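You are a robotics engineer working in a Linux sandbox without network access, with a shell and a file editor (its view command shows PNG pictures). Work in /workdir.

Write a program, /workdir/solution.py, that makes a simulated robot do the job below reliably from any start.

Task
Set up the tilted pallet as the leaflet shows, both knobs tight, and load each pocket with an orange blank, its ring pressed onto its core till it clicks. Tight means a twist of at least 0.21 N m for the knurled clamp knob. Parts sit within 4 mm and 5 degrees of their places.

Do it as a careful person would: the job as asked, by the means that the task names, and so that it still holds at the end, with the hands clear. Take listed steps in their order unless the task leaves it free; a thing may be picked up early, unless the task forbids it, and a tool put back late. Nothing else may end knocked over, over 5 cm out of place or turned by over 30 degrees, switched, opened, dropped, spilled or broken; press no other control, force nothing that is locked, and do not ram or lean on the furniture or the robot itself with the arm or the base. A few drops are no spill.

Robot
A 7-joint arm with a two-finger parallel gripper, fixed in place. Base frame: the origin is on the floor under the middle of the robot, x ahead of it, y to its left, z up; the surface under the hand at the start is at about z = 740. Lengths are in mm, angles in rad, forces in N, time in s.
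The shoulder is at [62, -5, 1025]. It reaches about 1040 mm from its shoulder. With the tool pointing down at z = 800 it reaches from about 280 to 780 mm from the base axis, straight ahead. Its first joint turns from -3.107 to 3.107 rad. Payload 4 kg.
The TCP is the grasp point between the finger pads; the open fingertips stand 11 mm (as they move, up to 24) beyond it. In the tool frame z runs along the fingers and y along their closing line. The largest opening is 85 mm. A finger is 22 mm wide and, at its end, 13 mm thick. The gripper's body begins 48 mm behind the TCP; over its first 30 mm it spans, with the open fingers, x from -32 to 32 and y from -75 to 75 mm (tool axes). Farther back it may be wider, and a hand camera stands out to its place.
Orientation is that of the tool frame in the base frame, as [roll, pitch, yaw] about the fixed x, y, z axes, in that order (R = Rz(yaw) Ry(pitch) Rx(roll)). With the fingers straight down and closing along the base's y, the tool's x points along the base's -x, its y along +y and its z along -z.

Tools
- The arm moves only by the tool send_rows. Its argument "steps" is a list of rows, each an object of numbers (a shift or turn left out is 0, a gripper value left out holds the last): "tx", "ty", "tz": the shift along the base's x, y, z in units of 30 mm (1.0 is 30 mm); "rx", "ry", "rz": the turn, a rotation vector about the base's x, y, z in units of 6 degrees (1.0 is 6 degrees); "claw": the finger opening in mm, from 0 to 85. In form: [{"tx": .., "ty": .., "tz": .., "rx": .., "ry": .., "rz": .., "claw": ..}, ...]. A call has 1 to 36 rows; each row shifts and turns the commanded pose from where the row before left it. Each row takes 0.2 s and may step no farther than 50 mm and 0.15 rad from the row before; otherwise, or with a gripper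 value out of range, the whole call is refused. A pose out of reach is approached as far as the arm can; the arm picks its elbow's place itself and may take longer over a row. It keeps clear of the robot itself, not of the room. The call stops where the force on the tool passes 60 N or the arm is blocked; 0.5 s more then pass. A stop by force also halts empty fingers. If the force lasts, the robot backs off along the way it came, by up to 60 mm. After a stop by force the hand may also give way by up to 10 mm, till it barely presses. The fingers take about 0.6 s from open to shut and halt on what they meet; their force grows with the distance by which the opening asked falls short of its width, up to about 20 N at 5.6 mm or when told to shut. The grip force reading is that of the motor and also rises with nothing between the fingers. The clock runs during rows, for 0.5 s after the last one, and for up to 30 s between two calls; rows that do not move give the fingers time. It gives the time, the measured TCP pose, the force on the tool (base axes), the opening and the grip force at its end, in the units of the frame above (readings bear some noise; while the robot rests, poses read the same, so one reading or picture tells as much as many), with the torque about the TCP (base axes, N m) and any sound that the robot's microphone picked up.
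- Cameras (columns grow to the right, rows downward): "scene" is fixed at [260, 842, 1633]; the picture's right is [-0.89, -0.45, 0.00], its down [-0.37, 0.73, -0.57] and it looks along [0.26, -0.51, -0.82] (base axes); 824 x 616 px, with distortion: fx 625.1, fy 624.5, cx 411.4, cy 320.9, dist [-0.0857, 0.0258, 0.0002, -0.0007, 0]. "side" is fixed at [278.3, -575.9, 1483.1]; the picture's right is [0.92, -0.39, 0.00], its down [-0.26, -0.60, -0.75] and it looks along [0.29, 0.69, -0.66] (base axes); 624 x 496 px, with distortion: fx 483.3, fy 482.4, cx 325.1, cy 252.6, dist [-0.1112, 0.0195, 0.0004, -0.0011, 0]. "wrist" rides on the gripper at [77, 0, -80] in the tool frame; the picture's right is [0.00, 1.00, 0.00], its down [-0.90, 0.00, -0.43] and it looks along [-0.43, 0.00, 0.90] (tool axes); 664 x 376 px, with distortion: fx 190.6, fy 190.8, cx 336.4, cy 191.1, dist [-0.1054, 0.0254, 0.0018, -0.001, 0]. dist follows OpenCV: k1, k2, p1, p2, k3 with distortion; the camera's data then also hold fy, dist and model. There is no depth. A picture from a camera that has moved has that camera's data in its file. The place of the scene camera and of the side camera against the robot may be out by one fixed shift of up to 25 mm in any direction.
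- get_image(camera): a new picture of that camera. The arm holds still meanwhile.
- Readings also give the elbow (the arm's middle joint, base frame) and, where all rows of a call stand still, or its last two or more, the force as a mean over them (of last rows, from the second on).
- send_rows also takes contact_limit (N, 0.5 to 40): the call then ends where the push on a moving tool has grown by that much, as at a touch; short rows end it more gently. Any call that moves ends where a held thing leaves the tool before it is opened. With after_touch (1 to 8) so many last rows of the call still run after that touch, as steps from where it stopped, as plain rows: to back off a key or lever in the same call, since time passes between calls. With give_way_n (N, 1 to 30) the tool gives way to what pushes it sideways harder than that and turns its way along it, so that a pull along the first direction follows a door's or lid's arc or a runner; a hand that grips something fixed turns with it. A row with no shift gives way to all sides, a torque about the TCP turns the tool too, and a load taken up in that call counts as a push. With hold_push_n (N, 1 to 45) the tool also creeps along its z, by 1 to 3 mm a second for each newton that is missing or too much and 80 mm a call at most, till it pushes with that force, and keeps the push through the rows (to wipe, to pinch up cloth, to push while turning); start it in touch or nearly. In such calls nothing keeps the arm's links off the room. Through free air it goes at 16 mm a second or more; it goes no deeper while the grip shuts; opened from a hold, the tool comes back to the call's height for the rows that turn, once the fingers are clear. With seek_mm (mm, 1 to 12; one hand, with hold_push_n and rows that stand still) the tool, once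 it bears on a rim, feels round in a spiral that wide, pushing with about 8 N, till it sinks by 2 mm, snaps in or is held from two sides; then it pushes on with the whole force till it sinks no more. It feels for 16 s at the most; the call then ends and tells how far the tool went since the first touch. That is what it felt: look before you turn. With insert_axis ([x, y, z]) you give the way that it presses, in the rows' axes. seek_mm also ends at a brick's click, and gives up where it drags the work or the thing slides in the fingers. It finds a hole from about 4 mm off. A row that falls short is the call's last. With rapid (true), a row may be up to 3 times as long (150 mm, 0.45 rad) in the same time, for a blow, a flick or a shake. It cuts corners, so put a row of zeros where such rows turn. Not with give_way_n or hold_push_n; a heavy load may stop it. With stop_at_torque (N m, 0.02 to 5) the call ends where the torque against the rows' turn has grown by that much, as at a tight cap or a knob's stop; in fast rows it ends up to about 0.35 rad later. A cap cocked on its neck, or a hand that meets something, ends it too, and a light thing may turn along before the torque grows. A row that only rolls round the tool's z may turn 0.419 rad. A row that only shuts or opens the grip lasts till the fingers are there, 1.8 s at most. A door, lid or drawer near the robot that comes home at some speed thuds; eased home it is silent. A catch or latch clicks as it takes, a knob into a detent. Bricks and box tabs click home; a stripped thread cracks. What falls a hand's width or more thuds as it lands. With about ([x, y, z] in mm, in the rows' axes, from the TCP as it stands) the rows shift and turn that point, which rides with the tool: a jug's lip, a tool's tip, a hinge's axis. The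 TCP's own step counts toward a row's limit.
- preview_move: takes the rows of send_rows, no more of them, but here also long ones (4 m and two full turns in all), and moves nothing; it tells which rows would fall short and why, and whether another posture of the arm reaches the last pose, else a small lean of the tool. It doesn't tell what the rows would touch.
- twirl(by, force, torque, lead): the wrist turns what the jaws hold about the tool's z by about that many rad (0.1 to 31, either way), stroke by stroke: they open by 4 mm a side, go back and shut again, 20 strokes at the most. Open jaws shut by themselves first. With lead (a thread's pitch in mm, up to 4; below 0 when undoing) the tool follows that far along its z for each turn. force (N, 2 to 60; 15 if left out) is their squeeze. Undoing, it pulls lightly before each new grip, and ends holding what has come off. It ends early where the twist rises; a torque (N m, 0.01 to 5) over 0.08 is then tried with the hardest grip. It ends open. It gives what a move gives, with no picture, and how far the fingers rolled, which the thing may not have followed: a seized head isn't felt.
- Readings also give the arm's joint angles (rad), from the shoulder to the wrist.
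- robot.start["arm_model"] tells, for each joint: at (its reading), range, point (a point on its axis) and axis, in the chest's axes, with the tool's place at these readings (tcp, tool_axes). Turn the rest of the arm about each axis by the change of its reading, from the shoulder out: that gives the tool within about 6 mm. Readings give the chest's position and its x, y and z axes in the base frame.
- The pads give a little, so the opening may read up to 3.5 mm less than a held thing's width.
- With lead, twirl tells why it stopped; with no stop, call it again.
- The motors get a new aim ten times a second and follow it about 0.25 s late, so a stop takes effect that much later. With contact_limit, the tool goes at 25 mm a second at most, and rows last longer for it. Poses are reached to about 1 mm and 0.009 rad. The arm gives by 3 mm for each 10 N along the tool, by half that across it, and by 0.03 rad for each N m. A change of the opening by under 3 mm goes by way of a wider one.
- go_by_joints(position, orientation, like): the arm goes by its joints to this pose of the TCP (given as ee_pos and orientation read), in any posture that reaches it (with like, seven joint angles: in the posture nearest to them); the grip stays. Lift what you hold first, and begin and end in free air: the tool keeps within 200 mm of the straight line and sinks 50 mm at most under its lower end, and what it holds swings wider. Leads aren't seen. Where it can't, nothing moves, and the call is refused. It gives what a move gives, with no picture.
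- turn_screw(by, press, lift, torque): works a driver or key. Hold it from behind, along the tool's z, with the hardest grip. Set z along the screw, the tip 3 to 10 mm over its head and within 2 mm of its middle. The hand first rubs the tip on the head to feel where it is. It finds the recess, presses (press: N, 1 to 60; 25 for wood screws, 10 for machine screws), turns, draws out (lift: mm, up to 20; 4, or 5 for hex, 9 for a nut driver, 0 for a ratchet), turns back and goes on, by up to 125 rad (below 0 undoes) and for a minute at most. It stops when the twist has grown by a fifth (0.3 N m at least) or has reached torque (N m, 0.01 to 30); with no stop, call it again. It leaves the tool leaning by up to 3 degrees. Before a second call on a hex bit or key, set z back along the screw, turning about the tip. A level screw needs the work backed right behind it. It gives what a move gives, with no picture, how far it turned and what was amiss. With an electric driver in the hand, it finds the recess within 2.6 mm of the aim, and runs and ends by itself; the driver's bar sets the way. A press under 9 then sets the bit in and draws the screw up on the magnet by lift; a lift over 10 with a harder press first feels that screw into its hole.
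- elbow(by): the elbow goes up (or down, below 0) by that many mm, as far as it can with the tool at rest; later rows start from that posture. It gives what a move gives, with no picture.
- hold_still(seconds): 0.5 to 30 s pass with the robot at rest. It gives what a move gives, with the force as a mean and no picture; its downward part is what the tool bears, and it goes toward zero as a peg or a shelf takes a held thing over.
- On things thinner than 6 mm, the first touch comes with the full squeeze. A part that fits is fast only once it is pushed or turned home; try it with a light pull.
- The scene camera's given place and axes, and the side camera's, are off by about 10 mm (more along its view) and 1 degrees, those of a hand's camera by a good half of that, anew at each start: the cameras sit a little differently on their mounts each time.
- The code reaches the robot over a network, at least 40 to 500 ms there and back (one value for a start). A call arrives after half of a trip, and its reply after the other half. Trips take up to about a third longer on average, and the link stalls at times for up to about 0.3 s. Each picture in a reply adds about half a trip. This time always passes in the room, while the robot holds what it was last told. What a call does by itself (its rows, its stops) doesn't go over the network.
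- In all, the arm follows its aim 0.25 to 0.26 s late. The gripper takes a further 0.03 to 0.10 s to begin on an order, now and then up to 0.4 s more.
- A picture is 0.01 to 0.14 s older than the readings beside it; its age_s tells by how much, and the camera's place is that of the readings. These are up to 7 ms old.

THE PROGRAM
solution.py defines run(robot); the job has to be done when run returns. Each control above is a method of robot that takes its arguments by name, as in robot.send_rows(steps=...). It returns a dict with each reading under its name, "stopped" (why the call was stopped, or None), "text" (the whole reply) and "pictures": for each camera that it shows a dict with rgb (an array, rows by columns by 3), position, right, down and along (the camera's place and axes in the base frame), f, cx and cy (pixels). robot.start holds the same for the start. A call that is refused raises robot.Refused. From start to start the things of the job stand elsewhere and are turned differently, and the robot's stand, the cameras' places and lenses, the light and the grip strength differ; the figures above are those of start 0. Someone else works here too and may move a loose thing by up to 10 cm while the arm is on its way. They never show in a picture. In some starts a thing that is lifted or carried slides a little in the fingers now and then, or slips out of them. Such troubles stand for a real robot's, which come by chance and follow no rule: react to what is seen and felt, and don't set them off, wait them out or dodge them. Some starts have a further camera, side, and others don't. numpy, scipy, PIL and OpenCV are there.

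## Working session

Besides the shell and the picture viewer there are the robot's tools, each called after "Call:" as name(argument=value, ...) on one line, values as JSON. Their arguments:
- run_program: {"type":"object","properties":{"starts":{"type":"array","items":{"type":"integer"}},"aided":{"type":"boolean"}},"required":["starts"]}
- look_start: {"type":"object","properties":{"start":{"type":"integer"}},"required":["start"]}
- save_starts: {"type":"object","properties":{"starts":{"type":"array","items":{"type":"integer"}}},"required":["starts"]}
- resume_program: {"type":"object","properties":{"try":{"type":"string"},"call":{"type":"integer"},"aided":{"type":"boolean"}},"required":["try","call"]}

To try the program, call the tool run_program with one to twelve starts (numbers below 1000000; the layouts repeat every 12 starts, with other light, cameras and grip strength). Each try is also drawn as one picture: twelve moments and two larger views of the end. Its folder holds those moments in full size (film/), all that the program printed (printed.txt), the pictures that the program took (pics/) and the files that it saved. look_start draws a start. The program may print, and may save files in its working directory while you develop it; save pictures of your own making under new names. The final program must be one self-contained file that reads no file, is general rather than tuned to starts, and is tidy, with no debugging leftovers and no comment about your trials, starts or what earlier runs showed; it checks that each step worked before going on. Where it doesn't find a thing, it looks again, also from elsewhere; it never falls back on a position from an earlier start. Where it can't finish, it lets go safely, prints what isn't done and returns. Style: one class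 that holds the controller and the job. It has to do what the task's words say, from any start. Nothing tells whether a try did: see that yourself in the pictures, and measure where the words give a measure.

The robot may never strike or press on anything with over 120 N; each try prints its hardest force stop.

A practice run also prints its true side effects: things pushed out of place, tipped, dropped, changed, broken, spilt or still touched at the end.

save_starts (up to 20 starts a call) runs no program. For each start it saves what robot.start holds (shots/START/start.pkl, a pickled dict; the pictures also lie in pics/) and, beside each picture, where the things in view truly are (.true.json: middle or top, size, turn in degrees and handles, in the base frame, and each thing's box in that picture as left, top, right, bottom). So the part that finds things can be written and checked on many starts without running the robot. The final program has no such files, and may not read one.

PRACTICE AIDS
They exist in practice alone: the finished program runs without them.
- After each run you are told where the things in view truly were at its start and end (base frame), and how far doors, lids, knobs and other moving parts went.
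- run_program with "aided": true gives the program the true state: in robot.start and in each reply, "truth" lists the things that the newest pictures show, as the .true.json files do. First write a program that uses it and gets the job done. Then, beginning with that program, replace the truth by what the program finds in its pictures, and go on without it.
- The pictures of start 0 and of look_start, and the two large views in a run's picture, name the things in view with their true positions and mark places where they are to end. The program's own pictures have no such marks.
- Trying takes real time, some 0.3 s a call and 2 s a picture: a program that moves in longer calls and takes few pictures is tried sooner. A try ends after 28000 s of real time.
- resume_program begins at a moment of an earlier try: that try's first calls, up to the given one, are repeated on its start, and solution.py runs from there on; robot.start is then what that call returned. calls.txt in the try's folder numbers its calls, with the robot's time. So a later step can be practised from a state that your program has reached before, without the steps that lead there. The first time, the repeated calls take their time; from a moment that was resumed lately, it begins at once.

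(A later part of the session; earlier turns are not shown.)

```bash
cd /workdir && ls && wc -l src/*.py && cat build.sh && cat src/a_head.py
```

```text
__pycache__
an.py
build.sh
cal.pkl
crop.py
dev_tail.py
devlib.py
drop1.py
fast.py
lg.py
mont.py
off.py
p0.pkl
pics
prog.py
reg.pkl
runs
shots
solution.py
solution_prev.py
src
start0
stray.py
strays.pkl
t1.py
t10.py
t11.py
t12.py
t13.py
t14.py
t15.py
t16.py
t17.py
t18.py
t19.py
t2.py
t20.py
t21.py
t22.py
t23.py
t24.py
t25.py
t26.py
t3.py
t4.py
t5.py
t6.py
t7.py
t8.py
t9.py
v
vis.py
  566 src/a_head.py
  128 src/b_arm.py
  354 src/c_look.py
  137 src/d_plan.py
  254 src/e_job.py
 1439 total
#!/bin/bash
cd /workdir
cat src/[a-e]_*.py > prog.py
if [ "$1" = final ]; then cp prog.py solution.py; else cat prog.py $1 dev_tail.py > solution.py; fi
python3 -c "import ast;ast.parse(open('solution.py').read())"
"""Sets up the tilted pallet and loads its five pockets, in the leaflet's order.

Spacers, pocket plate, clamp knobs, cored blanks, rings. Lengths are in mm, angles in rad.
A pose is a pair (origin, axes). The pallet's frame lies in the middle of its top face,
x along the studs, y up the slope and z along the normal; the plate's frame is like it.
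"""
import re
from functools import lru_cache
from types import SimpleNamespace

import cv2
import numpy as np
from scipy.optimize import minimize
from scipy.spatial.transform import Rotation

DEG = np.pi / 180
UP = np.array([0.0, 0.0, 1.0])
TOOL_DOWN = np.diag([1.0, -1.0, -1.0])
TABLE_COLOUR = np.array([70.0, 100.0, 78.0], np.float32)

# The arm: its links, shoulder to wrist at most, the wrist's bend and roll at most.
UPPER_ARM, FOREARM, HAND_LENGTH = 421.0, 315.0, 309.5
REACH, WRIST_BEND, WRIST_ROLL = 722.0, 1.98, 150 * DEG
TABLE_HEIGHT, CAMERA = 740.0, (77.0, 0.0, -80.0)
# The hand looks from STAND_OFF before a grasp, and holds a part HOVER over its place for a look.
STAND_OFF, HOVER, REGRASP_COST = 65.0, 25.0, 300.0

# The pallet and what goes on it.
PALLET_HALF, PALLET_MIDDLE, PALLET_TILT = (155.0, 88.0), 42.2, 0.3
FLANGE_HALF, RAIL_Y, RAIL_TOP = (173.0, 78.0), -72.35, 13.7
STUDS, STUD_TOP, THREAD_PITCH = ((-122.5, 33.0), (122.5, 33.0)), 28.8, 1.25
PLATE_HALF, PLATE_THICK, PLATE_SEAT, PLATE_TOP = (145.0, 78.0), 3.2, 16.0, 19.2
HANDLE_Y, HANDLE_HALF, HANDLE_TOP = 47.0, (7.0, 17.0), 28.0
POCKETS, POCKET_SIDE = ((-50.0, 33.0), (50.0, 33.0), (-100.0, -33.0), (0.0, -33.0), (100.0, -33.0)), 57.5
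LEAFLET_HALF, LEAFLET_TOP, LEAFLET_LEAN, LEAFLET_DEPTH = 210.0, 265.0, 27 * DEG, 193.0
SHOULDER_TOP = 37.0
# A knob is turned till the twist is KNOB_TWIST; where the fingers slip first, KNOB_TIGHT will do.
KNOB_TWIST, KNOB_TIGHT, LEAST_KNOB_TURN = 0.30, 0.23, 25.0

# Each kind of part: its radius and height; the width where it is gripped and the fingertips' least height
# there; its places on the pallet, how far over them it can first touch, and the push that ends its way down;
# and the test that tells its edge from whatever lies behind it.
KINDS = {
    "spacer": SimpleNamespace(radius=9.0, height=16.0, width=18.0, tips=3.5, entry=STUD_TOP, push=4.0, test="brass",
                              places=[(x, y, 0.0) for x, y in STUDS]),
    "plate": SimpleNamespace(height=HANDLE_TOP, tips=6.5, entry=STUD_TOP - PLATE_SEAT, push=5.0, test="metal",
                             places=[(0.0, 0.0, PLATE_SEAT)]),
    "knob": SimpleNamespace(radius=15.0, height=20.0, width=30.0, tips=4.0, entry=STUD_TOP - PLATE_TOP, push=3.0,
                            test="dark", places=[(x, y, PLATE_TOP) for x, y in STUDS]),
    "core": SimpleNamespace(radius=27.5, height=52.0, width=36.0, tips=39.0, entry=PLATE_TOP, push=4.0, test="either",
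                            places=[(x, y, 0.0) for x, y in POCKETS]),
    "ring": SimpleNamespace(radius=27.5, height=32.0, width=55.0, tips=9.0, entry=15.0, push=8.0, test="orange",
                            places=[(x, y, SHOULDER_TOP) for x, y in POCKETS]),
}
PROFILES = {
    "spacer": ((-0.7, -0.2), (-0.35, 14.9)),
    "knob": ((-1.0, 3.6), (-0.5, 18.9)),
    "core": ((0.0, 1.3), (0.0, 30.0), (-1.3, 35.4), (-9.4, 50.0)),
    "ring": ((-0.45, -0.3), (-0.25, 30.0)),
}

# What marks a standing part seen from above: (height, inner and outer radius, colour, least and most share).
GREEN, ORANGE, BRASS, GREY = range(4)
DARK = 88.0
MARKS = {
    "ring": ((32, 15, 24, ORANGE, 0.85, 1), (32, 31, 36, ORANGE, 0, 0.55), (16, 0, 26, GREY, 0, 0.3)),
    "core": ((50, 13, 17, GREY, 0.6, 1), (32, 21, 26, GREEN, 0, 0.12), (8, 20, 26, GREEN, 0, 0.12),
             (8, 0, 27, ORANGE, 0.04, 1), (32, 31, 36, GREY, 0, 0.45)),
    "knob": ((16, 0, 12, GREY, 0.8, 1), (16, 21, 27, GREEN, 0.55, 1), (10, 0, 22, ORANGE, 0, 0.03)),
    "spacer": ((10, 0, 7.5, BRASS, 0.4, 1), (10, 14, 19, GREEN, 0.6, 1)),
}
# The round parts as stacked cylinders from the foot up: (radius, bottom, top, colour).
SOLIDS = {
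    "spacer": ((9.0, 0, 16, BRASS),),
    "knob": ((9.0, 0, 4, GREY), (15.0, 4, 20, GREY)),
    "core": ((27.5, 0, 32, ORANGE), (26.0, 32, 37, GREY), (18.0, 37, 52, GREY)),
    "ring": ((27.5, 0, 32, ORANGE),),
}

# Where the pallet is looked at from: the TCP's x, y and height, the tool's yaw and lean.
PALLET_VIEWS = ((20, -10, 115, 85 * DEG, -10 * DEG), (-20, -10, 115, 80 * DEG, 25 * DEG), (0, -30, 95, 0, 25 * DEG),
                (20, -10, 115, -80 * DEG, 25 * DEG), (-20, -10, 115, -85 * DEG, -10 * DEG))
# How a fallen part is looked at: the tool's yaw, from straight outward, and its lean.
STRAY_VIEWS = ((0, -8 * DEG), (100 * DEG, -8 * DEG), (0, 42 * DEG), (-100 * DEG, -8 * DEG))
# Where the table is searched from: degrees round the shoulder from the pallet, and the radius.
SEARCH_VIEWS = ((0, 400), (-35, 420), (-45, 660), (-20, 700), (5, 720), (35, 660), (40, 420), (60, 560), (-65, 520))


# ---------------------------------------------------------------- geometry

def turn(x, y=None, z=None):
    """The rotation matrix of a rotation vector."""
    return cv2.Rodrigues(np.array(x if y is None else (x, y, z), float))[0]


def turn_between(first, second):
    """The rotation vector, in base axes, that takes the first axes to the second."""
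    return Rotation.from_matrix(second @ first.T).as_rotvec()


def swing(first, second):
    """The shortest rotation vector that takes one unit vector to another."""
    axis = np.cross(first, second)
    size = np.linalg.norm(axis)
    return axis * np.arctan2(size, first @ second) / max(size, 1e-9)


def wrap(angle):
    return (angle + np.pi) % (2 * np.pi) - np.pi


def compose(outer, inner):
    return outer[0] + outer[1] @ inner[0], outer[1] @ inner[1]


def invert(pose):
    return -pose[0] @ pose[1], pose[1].T


def place(pose, points):
    return pose[0] + np.asarray(points, float) @ pose[1].T


def local(pose, points):
    return (np.asarray(points, float) - pose[0]) @ pose[1]


def shifted(pose, step):
    return pose[0] + step, pose[1]


def backed(pose, distance):
    """A tool pose drawn back along the fingers."""
    return shifted(pose, -distance * pose[1][:, 2])


def upright(xy, height, yaw=0.0):
    return np.array([xy[0], xy[1], height], float), turn(0, 0, yaw)


def yaw_of(pose):
    return np.arctan2(pose[1][1, 0], pose[1][0, 0])


def tool_axes(yaw, lean=0.0):
    """Fingers down, the camera's side toward yaw, the tips leaning to that side."""
    return turn(0, 0, yaw) @ turn(0, -lean, 0) @ TOOL_DOWN


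def lattice(xs, ys, zs):
    return np.stack(np.meshgrid(xs, ys, zs), -1).reshape(-1, 3).astype(float)


def fingertip(opening):
    """How far the fingertips stand beyond the TCP."""
    return np.sqrt(57.15 ** 2 - (opening / 2 - 5.3) ** 2) - 32.7


def hand_blocks(opening):
    """Point clouds of the hand's convex blocks, in the tool frame."""
    half, tip = opening / 2, fingertip(opening)
    blocks = []
    for side in (-1, 1):
        blocks.append(lattice((-11, -4, 4, 11), side * (half + np.array([0, 13])), tip - np.array([0, 9, 18, 28, 38])))
        blocks.append(np.vstack([lattice((-14, 0, 14), side * (half + np.array([0, 10, 20])), [tip - 36]),
                                 lattice((-14, 0, 14), side * (half + np.array([0, 16, 33])), [tip - 48, tip - 57])]))
        blocks.append(np.vstack([lattice((-20, 0, 20), side * (half + np.array([1, 14])), [tip - 41]),
                                 lattice((-20, 0, 20), side * np.array([7, 22]), [-78])]))
        blocks.append(np.vstack([lattice((-14, 0, 14), side * (half + np.array([18, 33])), [tip - 52]),
                                 lattice((-16, 0, 16), side * np.array([45, 72]), [-54, -90])]))
    blocks.append(lattice((-30, -15, 0, 15, 30), (-38, -19, 0, 19, 38), (-64, -90)))
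    return blocks


@lru_cache(maxsize=32)
def hand_points(opening):
    """Points on the hand, its cameras and the wrist, in the tool frame."""
    around = np.arange(10) * np.pi / 5
    wrist = [np.c_[48 * np.cos(around), 48 * np.sin(around), np.full(10, z)] for z in (-140, -220, -310)]
    return np.vstack(hand_blocks(opening) + wrist + [
        lattice((-32, 32), np.linspace(-75, 75, 7), [-52]),
        lattice((55, 80, 108), (-26, 0, 26), (-62, -112)),
        lattice([-68], (-22, 22), (-95, -135)),
        lattice([85], (-48, 0, 48), (-155, -195))])


def box_distance(points, low, high):
    """Signed distance of points from an upright box."""
    outside = np.maximum(np.asarray(low) - points, points - np.asarray(high))
    return np.linalg.norm(np.maximum(outside, 0), axis=-1) + np.minimum(outside.max(-1), 0)


def post_distance(points, radius, height):
    """Signed distance of points from a cylinder that stands on the origin."""
    across = np.hypot(points[..., 0], points[..., 1]) - radius
    above = np.abs(points[..., 2] - height / 2) - height / 2
    return np.where((across > 0) & (above > 0), np.hypot(across, above), np.maximum(across, above))


# ---------------------------------------------------------------- outlines

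def circle(radius, count=40, middle=(0.0, 0.0), hole=False):
    angles = (np.arange(count) + 0.5) * 2 * np.pi / count
    normals = np.c_[np.cos(angles), np.sin(angles)]
    return middle + radius * normals, -normals if hole else normals


def rectangle(half, spacing=7.0, margin=5.0, middle=(0.0, 0.0), angle=0.0, hole=False):
    points, normals = [], []
    for k in range(4):
        normal = np.array([np.cos(angle + k * np.pi / 2), np.sin(angle + k * np.pi / 2)])
        length = half[1 - k % 2] - margin
        along = np.linspace(-length, length, int(2 * length / spacing) + 1)
        points.append(middle + normal * half[k % 2] + along[:, None] * [-normal[1], normal[0]])
        normals.append(np.tile(-normal if hole else normal, (len(along), 1)))
    return np.vstack(points), np.vstack(normals)


def wall(outline, profile, test, facing=False):
    """Edge samples of a wall. Its profile lists corners as (offset outward, height); the one that
    stands out most from the camera is the edge. facing keeps only what faces the camera."""
    return SimpleNamespace(points=outline[0], normals=outline[1], profile=np.array(profile), test=test, facing=facing)


def silhouette(w, eye):
    """The points of a wall that make its edge for an eye in the wall's frame, with their normals."""
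    away = ((w.points - eye[:2]) * w.normals).sum(1)
    corner = w.profile[((away[:, None] + w.profile[:, 0]) / np.maximum(eye[2] - w.profile[:, 1], 1)).argmax(1)]
    keep = (away < 0) | (not w.facing)
    return np.c_[w.points + corner[:, :1] * w.normals, corner[:, 1]][keep], np.c_[w.normals, 0 * away][keep]


def pallet_walls():
    points, normals = rectangle(PALLET_HALF)
    ends, high, low = abs(normals[:, 0]) > 0.5, normals[:, 1] > 0.5, normals[:, 1] < -0.5
    rail = np.linspace((-140, RAIL_Y), (140, RAIL_Y), 36), np.tile((0.0, 1.0), (36, 1))
    return [wall((points[ends], normals[ends]), ((0.45, -5.9), (0.25, -1.45)), "slab"),
            wall((points[high], normals[high]), ((0.1, -5.0), (-0.3, -1.2)), "slab"),
            wall((points[low], normals[low]), ((0.3, -5.0),), "slab", facing=True),
            wall(rail, ((0, -0.1), (-0.6, RAIL_TOP)), "dark")]


def plate_walls(test):
    outlines = [rectangle(PLATE_HALF)] + [
        rectangle((POCKET_SIDE / 2,) * 2, 5.0, 12.0, middle, np.pi / 4, hole=True) for middle in POCKETS]
    return [wall(outline, ((0, 0.5), (0, PLATE_THICK - 0.7)), test) for outline in outlines]


def part_walls(kind, test="table"):
    if kind == "plate":
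        return plate_walls(test)
    return [wall(circle(KINDS[kind].radius), PROFILES[kind], test)]


def middle_of(part):
    return place(part.pose, KINDS[part.kind].height / 2 * UP)


def rims(radius, *heights, count=16):
    return np.vstack([np.c_[circle(radius, count)[0], np.full(count, height)] for height in heights])


def body_points(kind):
    """Points on a part or on the plate, in its own frame."""
    if kind == "plate":
        return lattice(np.linspace(-1, 1, 19) * PLATE_HALF[0], np.linspace(-1, 1, 11) * PLATE_HALF[1], [0])
    return np.vstack([rims(radius, low, high) for radius, low, high, _ in SOLIDS[kind]])


# ---------------------------------------------------------------- pictures

def project(view, points, camera=None):
    """Pixels of base-frame points."""
    seen = local(camera or view.camera, points)
    depth = np.maximum(seen[..., 2], 1.0)
    x, y = np.clip(seen[..., 0] / depth, -4, 4), np.clip(seen[..., 1] / depth, -4, 4)
    k1, k2, p1, p2, k3 = view.dist
    square = x * x + y * y
    gain = 1 + square * (k1 + square * (k2 + square * k3))
    column = x * gain + 2 * p1 * x * y + p2 * (square + 2 * x * x)
    row = y * gain + p1 * (square + 2 * y * y) + 2 * p2 * x * y
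    pixels = np.stack([column, row], -1) * view.focal + view.centre
    return np.where((seen[..., 2] > 1.0)[..., None], pixels, -1e4)


def sample(image, pixels, border=0):
    pixels = pixels.astype(np.float32)
    return cv2.remap(image, pixels[..., 0], pixels[..., 1], cv2.INTER_LINEAR, borderValue=border)


def colour_classes(image):
    """Shares of table green, orange, brass and grey in each pixel of a balanced picture."""
    red, green, blue = image[..., 0], image[..., 1], image[..., 2]
    table = np.clip(((green - np.maximum(red, blue)) / (green + 12) - 0.04) / 0.08, 0, 1)
    orange = np.clip((red / (green + 6) - 1.45) / 0.3, 0, 1)
    brass = np.clip(((np.minimum(red, green) - blue) / (green + 12) - 0.18) / 0.14, 0, 1) * (1 - orange) * (1 - table)
    return np.stack([table, orange, brass, np.clip(1 - table - orange - brass, 0, 1)], -1)


def make_view(picture, tool, opening):
    """A picture with its camera, scaled so that the table always has the same colour."""
    image = picture["rgb"].astype(np.float32)
    some = image[::3, ::3].reshape(-1, 3)
    table = some[some[:, 1] - np.maximum(some[:, 0], some[:, 2]) > 0.08 * (some[:, 1] + 12)]
    if len(table) > 300:
        image *= TABLE_COLOUR / np.median(table, 0)
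    left, _, right = np.linalg.svd(np.stack([picture["right"], picture["down"], picture["along"]], 1))
    given = (np.array(picture["position"], float), left @ right)
    return SimpleNamespace(
        image=image, classes=colour_classes(image), given=given, camera=given, tool=tool, opening=opening,
        focal=np.array([picture["f"], picture.get("fy", picture["f"])]),
        centre=np.array([picture["cx"], picture["cy"]]) - 0.5, dist=picture.get("dist", np.zeros(5)), hand=None)


def cover(view, clouds, margin):
    """The pixels that convex point clouds cover, widened by a margin."""
    mask = np.zeros(view.image.shape[:2], np.uint8)
    for cloud in clouds:
        pixels = project(view, cloud)
        pixels = np.clip(pixels[pixels[:, 0] > -9e3], -3000, 3000)
        if len(pixels) > 2:
            cv2.fillConvexPoly(mask, cv2.convexHull(np.round(pixels).astype(np.int32)), 1)
    return cv2.dilate(mask, cv2.getStructuringElement(cv2.MORPH_ELLIPSE, (2 * margin + 1,) * 2)) > 0


def edge_passes(test, inner, outer):
    """Whether the colours on both sides of an edge are those that the test names."""
    first, second = colour_classes(inner), colour_classes(outer)
    darker = outer.mean(-1) / (inner.mean(-1) + 1)
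    on_table = (second[..., GREEN] > 0.55) & (first[..., GREEN] < 0.35)
    if test == "table":
        return on_table | (second[..., GREEN] > 0.55) & (darker > 1.5) & (inner.mean(-1) < 25)
    if test == "slab":
        return (first[..., GREY] > 0.6) & (on_table | (darker < 0.5) & (second[..., GREY] > 0.5))
    if test == "metal":
        return (first[..., GREY] > 0.5) & (inner.mean(-1) > 60)
    if test == "brass":
        return (first[..., BRASS] + first[..., ORANGE] > 0.55) & (second[..., BRASS] < 0.4)
    if test == "dark":
        return (darker > 1.5) & (first[..., GREY] > 0.5)
    orange_or_dark = (first[..., ORANGE] > 0.6) | (test == "either") & (darker > 1.5) & (first[..., GREEN] < 0.5)
    return orange_or_dark & (second[..., ORANGE] < 0.4)


def find_edges(view, pose, walls, reach, hidden):
    """Looks across each edge sample for the edge, within reach pixels.

    Gives the samples (part frame), the pixels found, the normals there, and how many were in sight."""
    eye = local(pose, view.camera[0])
    found, in_sight = [], 0
    for w in walls:
        points, normals = silhouette(w, eye)
        pixels = project(view, place(pose, points))
        along = project(view, place(pose, points + 0.3 * np.cross(UP, normals))) - pixels
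        along /= np.linalg.norm(along, axis=1, keepdims=True) + 1e-9
        across = along[:, ::-1] * [1, -1]
        across *= np.sign(((project(view, place(pose, points + 0.3 * normals)) - pixels) * across).sum(1))[:, None]
        inside = ((pixels > 4) & (pixels < np.array(hidden.shape[::-1]) - 5)).all(1)
        inside[inside] = ~hidden[pixels[inside, 1].astype(int), pixels[inside, 0].astype(int)]
        if not inside.any():
            continue
        points, pixels, along, across = points[inside], pixels[inside], along[inside], across[inside]
        in_sight += len(points)
        offsets = np.arange(-reach - 3, reach + 3.01, 0.5)
        line = pixels[:, None] + offsets[:, None] * across[:, None]
        colours = sum(sample(view.image, line + k * along[:, None]) for k in (-0.8, 0, 0.8)) / 3
        slope = colours[:, 6:-4] - colours[:, 4:-6]
        grey = slope.mean(-1)
        strength = np.sqrt(grey ** 2 + 6 * ((slope - grey[..., None]) ** 2).sum(-1))
        offsets = offsets[5:-5]
        peak = np.zeros(strength.shape, bool)
        peak[:, 1:-1] = (strength[:, 1:-1] >= strength[:, :-2]) & (strength[:, 1:-1] > strength[:, 2:])
        merit = np.sqrt(strength) * (peak & (strength > 4) & edge_passes(w.test, colours[:, :-10], colours[:, 10:]))
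        merit = merit * np.exp(-0.5 * (offsets / (0.8 * reach)) ** 2)
        rows = np.flatnonzero(merit.max(1) > 0)
        best = merit[rows].argmax(1)
        before, at, after = (strength[rows, best + k] for k in (-1, 0, 1))
        offset = offsets[best] + 0.25 * (before - after) / np.minimum(before - 2 * at + after, -1e-3)
        found.append((points[rows], pixels[rows] + offset[:, None] * across[rows], across[rows]))
    if not found:
        return np.zeros((0, 3)), np.zeros((0, 2)), np.zeros((0, 2)), 0
    return (*(np.vstack(column) for column in zip(*found)), in_sight)


def fit_edges(views, models, spread, reaches, hidden=None, mount=None, blur=1e-3):
    """Fits outlines to the edges in the views by robust least squares.

    models: pairs of a function (values -> pose) and walls. The values start at 0 and spread tells
    how far each may stray. mount (values -> pose) also fits where the camera sits on the hand.
    blur tells by how many pixels the edges may all lie farther out or in."""
    spread = np.r_[spread, blur]
    values = np.zeros(len(spread))
    hidden = hidden or [view.hand for view in views]
    for reach in reaches:
        if mount:
            for view in views:
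                view.camera = compose(view.given, mount(values))
        edges = [[find_edges(view, pose_of(values), walls, reach, mask) for pose_of, walls in models]
                 for view, mask in zip(views, hidden)]

        def misses(trial):
            poses = [pose_of(trial) for pose_of, _ in models]
            out = []
            for view, seen in zip(views, edges):
                camera = compose(view.given, mount(trial)) if mount else view.camera
                for pose, (points, pixels, normals, _) in zip(poses, seen):
                    out.append(((project(view, place(pose, points), camera) - pixels) * normals).sum(1))
            return np.concatenate(out) + trial[-1]

        miss = misses(values)
        slopes = np.stack([(misses(values + step) - miss) * 1e3 for step in np.diag(spread * 1e-3)], 1)
        step = np.zeros(len(spread))
        for scale in np.geomspace(reach / 2, max(reach / 7, 0.3), 6):
            weights = 1 / (1 + ((miss + slopes @ step) / scale) ** 2) / (3 * scale) ** 2
            normal = slopes.T @ (weights[:, None] * slopes) + np.eye(len(spread))
            step = -np.linalg.solve(normal, slopes.T @ (weights * miss) + values / spread)
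        values = values + step * spread
    in_sight = sum(edge[3] for seen in edges for edge in seen)
    close = int((np.abs(misses(values)) < 0.9).sum())
    return SimpleNamespace(values=values[:-1], pose=models[0][0](values), count=close, share=close / max(in_sight, 1))


def top_view(views, masks, grid, height):
    """The colour classes on a level grid, summed over the views where they are not hidden."""
    points = np.concatenate([grid, np.full(grid.shape[:2] + (1,), height, np.float32)], -1)
    total = np.zeros(grid.shape[:2] + (4,), np.float32)
    for view, mask in zip(views, masks):
        total += sample(view.classes * ~mask[..., None], project(view, points))
    return total / np.maximum(total.sum(-1, keepdims=True), 1)


def level_grid(middle, half, cell):
    ticks = np.arange(-half, half + cell / 2, cell, dtype=np.float32)
    return np.stack(np.meshgrid(middle[0] + ticks, middle[1] + ticks), -1).astype(np.float32)


def shares(classes, stencil, colour):
    """The share of a colour under a stencil at each cell, and the part of the stencil that was seen."""
    stencil = (stencil / stencil.sum()).astype(np.float32)
    amount, seen = (cv2.filter2D(layer, -1, stencil, borderType=cv2.BORDER_CONSTANT)
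                    for layer in (classes[..., colour].copy(), classes @ np.ones(4, np.float32)))
    return np.maximum(amount, 0) / np.maximum(seen, 0.05), seen


def annulus(inner, outer, cell):
    radii = np.linalg.norm(level_grid((0, 0), cell * np.ceil(outer / cell), cell), axis=-1)
    return np.clip((outer - radii) / cell + 0.5, 0, 1) * np.clip((radii - inner) / cell + 0.5 + (inner == 0), 0, 1)


def match_shape(value, grid, shape, half, yaws):
    """Where, and at which yaw, a shape's weights agree best with a map of values."""
    cell = float(grid[0, 1, 0] - grid[0, 0, 0])
    cells = level_grid((0, 0), cell * np.ceil(half / cell), cell)
    best = (-np.inf, None, None)
    for yaw in yaws:
        weights = shape(*np.moveaxis(cells @ turn(0, 0, yaw)[:2, :2], -1, 0)).astype(np.float32)
        weights = np.where(weights > 0, weights / weights[weights > 0].sum(), weights / -weights[weights < 0].sum())
        score = cv2.filter2D(value, -1, weights / 2, borderType=cv2.BORDER_CONSTANT)
        at = np.unravel_index(score.argmax(), score.shape)
        if score[at] > best[0]:
            best = (float(score[at]), grid[at].astype(float), yaw)
    return best


def pallet_shape(x, y):
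    return np.where((abs(x) < 150) & (abs(y) < 78), 1.0, -1.0 * (((abs(x) > 178) | (abs(y) > 96)) & (abs(x) < 205) & (abs(y) < 125)))


def plate_shape(x, y):
    pocket = np.min([abs(x - px) + abs(y - py) for px, py in POCKETS], 0) < POCKET_SIDE * 0.7
    inside = (abs(x) < PLATE_HALF[0]) & (abs(y) < PLATE_HALF[1])
    return np.where(inside, np.where(pocket, -1.0, 1.0), -0.6 * ((abs(x) < 163) & (abs(y) < 96)))


def leaflet_shape(x, y):
    """The leaflet's foot line runs along x, with its face on the side of +y."""
    face = (abs(x) < LEAFLET_HALF - 15) & (y > 0) & (y < 40)
    return np.where(face, 1.0, -1.0 * ((abs(x) < LEAFLET_HALF + 30) & (y > -35) & ((y < 0) | (y < 12) & (abs(x) > LEAFLET_HALF))))


def marked_spots(view, hidden, grid, table):
    """The places on the table where a view shows the marks of a standing part: (kind, xy)."""
    cell, maps = float(grid[0, 1, 0] - grid[0, 0, 0]), {}
    for kind, marks in MARKS.items():
        score, fits = 0.0, True
        for height, inner, outer, colour, least, most in marks:
            if height not in maps:
                maps[height] = top_view([view], [hidden], grid, table + height)
            share, seen = shares(maps[height], annulus(inner, outer, cell), colour)
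            fits = fits & (share >= least) & (share <= most + 0.01) & (seen > 0.45)
            score = score + (share if least else 1 - share)
        score = cv2.GaussianBlur(score * fits, (0, 0), 0.8)
        for xy in grid[fits & (score == cv2.dilate(score, np.ones((9, 9))))]:
            yield kind, xy.astype(float)


def shows_marks(view, kind, pose):
    """Whether a view shows a part's own colours where a pose puts them."""
    for height, inner, outer, colour, least, _ in MARKS[kind]:
        if least and colour != GREEN:
            points = np.vstack([np.c_[circle(radius)[0], np.full(40, height)] for radius in np.linspace(inner, outer, 8)])
            seen = sample(view.classes * ~view.hand[..., None], project(view, place(pose, points))[None])[0]
            if seen[:, colour].sum() <= 0.6 * least * seen.sum():
                return False
    return True


def likeness(view, hidden):
    """From -1 to 1, how much each pixel looks like a part of each colour; grey ones are dark. 0 where hidden."""
    weights = 2 * view.classes - 1
    weights[..., GREY] = np.clip((DARK - view.image.mean(-1) - 2.5 * np.ptp(view.image, axis=-1)) / 22, -1, 1)
    weights[..., GREEN] = 0
    return weights * ~hidden[..., None]


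def fit_solid(kind, views, weights, middle):
    """Poses in which a round part, lying anyhow near a point, covers its own colours in the views: (score, pose)."""
    size, half = KINDS[kind], 44
    cell, shots = size.radius / 16, []
    for view, weight in zip(views, weights):
        ray = middle - view.camera[0]
        axes = turn(swing(UP, ray / np.linalg.norm(ray)))
        crop = sample(weight, project(view, middle + level_grid((0, 0), half, 1.0) * cell @ axes[:, :2].T))
        shots.append(((view.camera[0], axes), np.linalg.norm(ray) / cell, crop))
    pieces = [((low + high) / 2, rims(radius - cell / 2, low + cell / 2, high - cell / 2), colour)
              for radius, low, high, colour in SOLIDS[kind]]

    def pose_of(values, axes):
        axes = axes @ turn(values[3], values[4], 0)
        return middle + values[:3] * size.radius - axes[:, 2] * size.height / 2, axes

    def misfit(values, axes):
        pose, total = pose_of(values, axes), 0.0
        for camera, zoom, crop in shots:
            colours = np.zeros(crop.shape[:2], np.uint8)
            height = local(pose, camera[0])[2]
            for _, points, colour in sorted(pieces, key=lambda piece: -abs(piece[0] - height)):
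                seen = local(camera, place(pose, points))
                corners = np.round((seen[:, :2] / seen[:, 2:] * zoom + half) * 16).astype(np.int32)
                cv2.fillConvexPoly(colours, cv2.convexHull(corners), colour, shift=4)
            total -= np.take_along_axis(crop, colours[..., None], 2).sum()
        return total / (len(shots) * np.pi * 16 ** 2)

    def descend(values, axes, step, tries):
        simplex = values + step * np.vstack([np.zeros(5), np.eye(5)])
        best = minimize(misfit, values, (axes,), "Nelder-Mead", options={"initial_simplex": simplex, "maxfev": tries})
        return best.fun, best.x, axes

    ways = [turn(0, 0, yaw * DEG) @ turn(tilt * DEG, 0, 0)
            for tilt, step in ((0, 360), (50, 90), (90, 45), (130, 90), (180, 360)) for yaw in range(0, 360, step)]
    fits = sorted((descend(np.zeros(5), axes, 0.3, 110) for axes in ways), key=lambda fit: fit[0])
    fits = [descend(values, axes, 0.1, 140) for _, values, axes in fits[:4]]
    fits += [descend(np.r_[values[:3], 0, 0], pose_of(values, axes)[1] @ TOOL_DOWN, 0.15, 180) for _, values, axes in fits[:2]]
    return [(-cost, pose_of(values, axes)) for cost, values, axes in fits]


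def wide_end_up(views, pose):
    """Whether a ring's pose has the wide end of its bore at the top: there the bore's shade reaches farther out."""
    shade = 0.0
    for view in views:
        eye = local(pose, view.camera[0])
        top = eye[2] > 0
        inner, outer = (sample(view.image[..., 0], project(view, place(pose, rims(radius, top * KINDS["ring"].height)))[None])
                        for radius in (15.5, 23.0))
        shade += (np.mean(inner / (outer + 1)) - 0.85) * -eye[2] * abs(eye[2]) / (eye @ eye)
    return shade > 0
```

```bash
cd /workdir && cat src/b_arm.py
```

```text
class PalletLoader:
    """The arm's controller, its picture of the table, and the job."""

    def __init__(self, robot):
        self.robot, self.reply = robot, robot.start
        self.aim = self.tool
        first_joint = np.array(robot.start["arm_model"]["point"][0]) * [1, 1, 0]
        self.shoulder = robot.start["chest position"] + first_joint @ np.array(robot.start["chest axes"])
        self.table, self.table_edge = TABLE_HEIGHT, None
        self.mount = self.pallet = self.leaflet = self.plate = self.held = self.dropped = None
        self.loose, self.seated = [], {}
        self.heard = ""

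    # ------------------------------------------------------------ the arm

    @property
    def tool(self):
        return np.array(self.reply["ee_pos"], float), Rotation.from_euler("xyz", self.reply["orientation"]).as_matrix()

    @property
    def opening(self):
        return float(np.clip(self.reply["grip_width"], 0, 85))

    def call(self, control, **arguments):
        """Runs one of the robot's controls. True if nothing stopped it."""
        self.reply = getattr(self.robot, control)(**arguments)
        self.heard += str(self.reply.get("heard", ""))
        return not self.reply["stopped"] and "out of reach" not in self.reply["text"]

    def send(self, path, claw=None, stride=45.0, rest=0, **options):
        """Moves through the poses of a path, then rests for some rows. True if nothing stopped it."""
        rows, last = [], self.aim
        for pose in path:
            shift, spin = pose[0] - last[0], turn_between(last[1], pose[1])
            count = int(max(np.linalg.norm(shift) / stride, np.linalg.norm(spin) / 0.14)) + 1
            step = np.r_[shift / 30, spin / (6 * DEG)] / count
            rows += [dict(zip(("tx", "ty", "tz", "rx", "ry", "rz"), step.tolist()))] * count
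            last = pose
        rows += [{"tx": 0.0}] * rest
        if claw is not None:
            rows[0] = dict(rows[0], claw=float(np.clip(claw, 0, 85)))
        for first in range(0, len(rows), 36):
            if not self.call("send_rows", steps=rows[first:first + 36], **options):
                self.aim = self.tool
                return False
        self.aim = self.tool if "hold_push_n" in options else last
        return True

    def grip(self, opening):
        self.send([], claw=opening, rest=1)

    def settle(self, pose, point=(0.0, 0.0, 20.0), within=0.6, level=0.016):
        """Takes out what the arm has missed a pose by, judged at a point of the tool.
        The wrist has play, so its turn is put right only where it is off by more than level."""
        for _ in range(5):
            miss, twist = place(self.tool, point) - place(pose, point), turn_between(pose[1], self.tool[1])
            askew = np.linalg.norm(twist) > level
            if np.linalg.norm(miss) < within and not askew or np.linalg.norm(miss) > 12:
                break
            self.aim = pose[0] + 0.6 * miss, turn(0.6 * twist * askew) @ pose[1]
            if not self.send([pose]):
                break

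    def bearing(self, pose):
        """A tool pose as the shoulder sees it: azimuth, radius, height, roll and two leans."""
        out = pose[0] - self.shoulder
        azimuth = np.arctan2(out[1], out[0])
        lean = swing(-UP, pose[1][:, 2])
        roll = wrap(yaw_of((None, turn(-lean) @ pose[1])) - azimuth)
        return np.r_[azimuth, np.hypot(out[0], out[1]), out[2], roll, (lean @ turn(0, 0, azimuth))[:2]]

    def pose_at(self, bearing):
        azimuth, radius, height, roll, lean_x, lean_y = bearing
        around = turn(0, 0, azimuth)
        return self.shoulder + around @ [radius, 0, height], around @ turn(lean_x, lean_y, 0) @ tool_axes(roll)

    def spare_reach(self, pose):
        """By how many mm a tool pose lies within the arm's reach, with the elbow up."""
        wrist = backed(pose, HAND_LENGTH)[0] - self.shoulder
        distance = np.linalg.norm(wrist)
        along = wrist / distance
        above = UP - along * along[2]
        ahead = min((UPPER_ARM ** 2 - FOREARM ** 2 + distance ** 2) / (2 * distance), UPPER_ARM)
        forearm = wrist - ahead * along - np.sqrt(UPPER_ARM ** 2 - ahead ** 2) * above / np.linalg.norm(above)
        bend = np.arccos(forearm @ pose[1][:, 2] / np.linalg.norm(forearm))
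        return min(REACH - distance, 200 * (WRIST_BEND - bend))

    def take_posture(self, pose):
        """Goes by the joints to a pose in free air, with the elbow up and the wrist unwound."""
        bearing = self.bearing(pose)
        self.call("go_by_joints", position=pose[0].tolist(),
                  orientation=Rotation.from_matrix(pose[1]).as_euler("xyz").tolist(),
                  like=[float(bearing[0]), 0.2, 0.0, 1.5, 0.0, 1.0, 0.0])
        self.aim = self.tool

    def make_room(self, bearing, cloud):
        """Draws a waypoint in or raises it till it is in reach and well clear of everything."""
        for _ in range(60):
            pose = self.pose_at(bearing)
            points = place(pose, cloud)
            if bearing[1] > 380 and (self.spare_reach(pose) < 0 or self.leaflet_gap(points) < 20):
                bearing[1] -= 8
            elif points[:, 2].min() < self.table + 62 or self.gap(points) < 20:
                bearing[2] += 8
            else:
                break

    def travel(self, goal, claw=None):
        """Goes round the shoulder to a pose in free air, over whatever lies on the way."""
        cloud = hand_points(self.opening)
        if claw is not None:
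            cloud = np.vstack([cloud, hand_points(claw)])
        if self.held:
            cloud = np.vstack([cloud, place(self.held.pose, body_points(self.held.kind))])
        first, last = self.bearing(self.aim), self.bearing(goal)
        wound = self.reply["joint angles"][6]
        first[3] = wound + wrap(first[3] - wound)
        count = int(np.linalg.norm((last - first) * [first[1], 1, 1, 300, 300, 300]) / (24 if self.held else 38)) + 2
        steps = np.linspace(first, last, count)
        for step in steps:
            self.make_room(step, cloud)
        heights = np.max([steps[:, 2], np.r_[steps[1:, 2], -1e3], np.r_[-1e3, steps[:-1, 2]]], 0)
        steps[:, 2] = np.minimum(np.maximum.accumulate(heights), np.maximum.accumulate(heights[::-1])[::-1])
        for step in steps:
            self.make_room(step, cloud)
        return self.send([self.pose_at(step) for step in steps] + [goal], claw, 28.0 if self.held else 45.0, rest=1)
```

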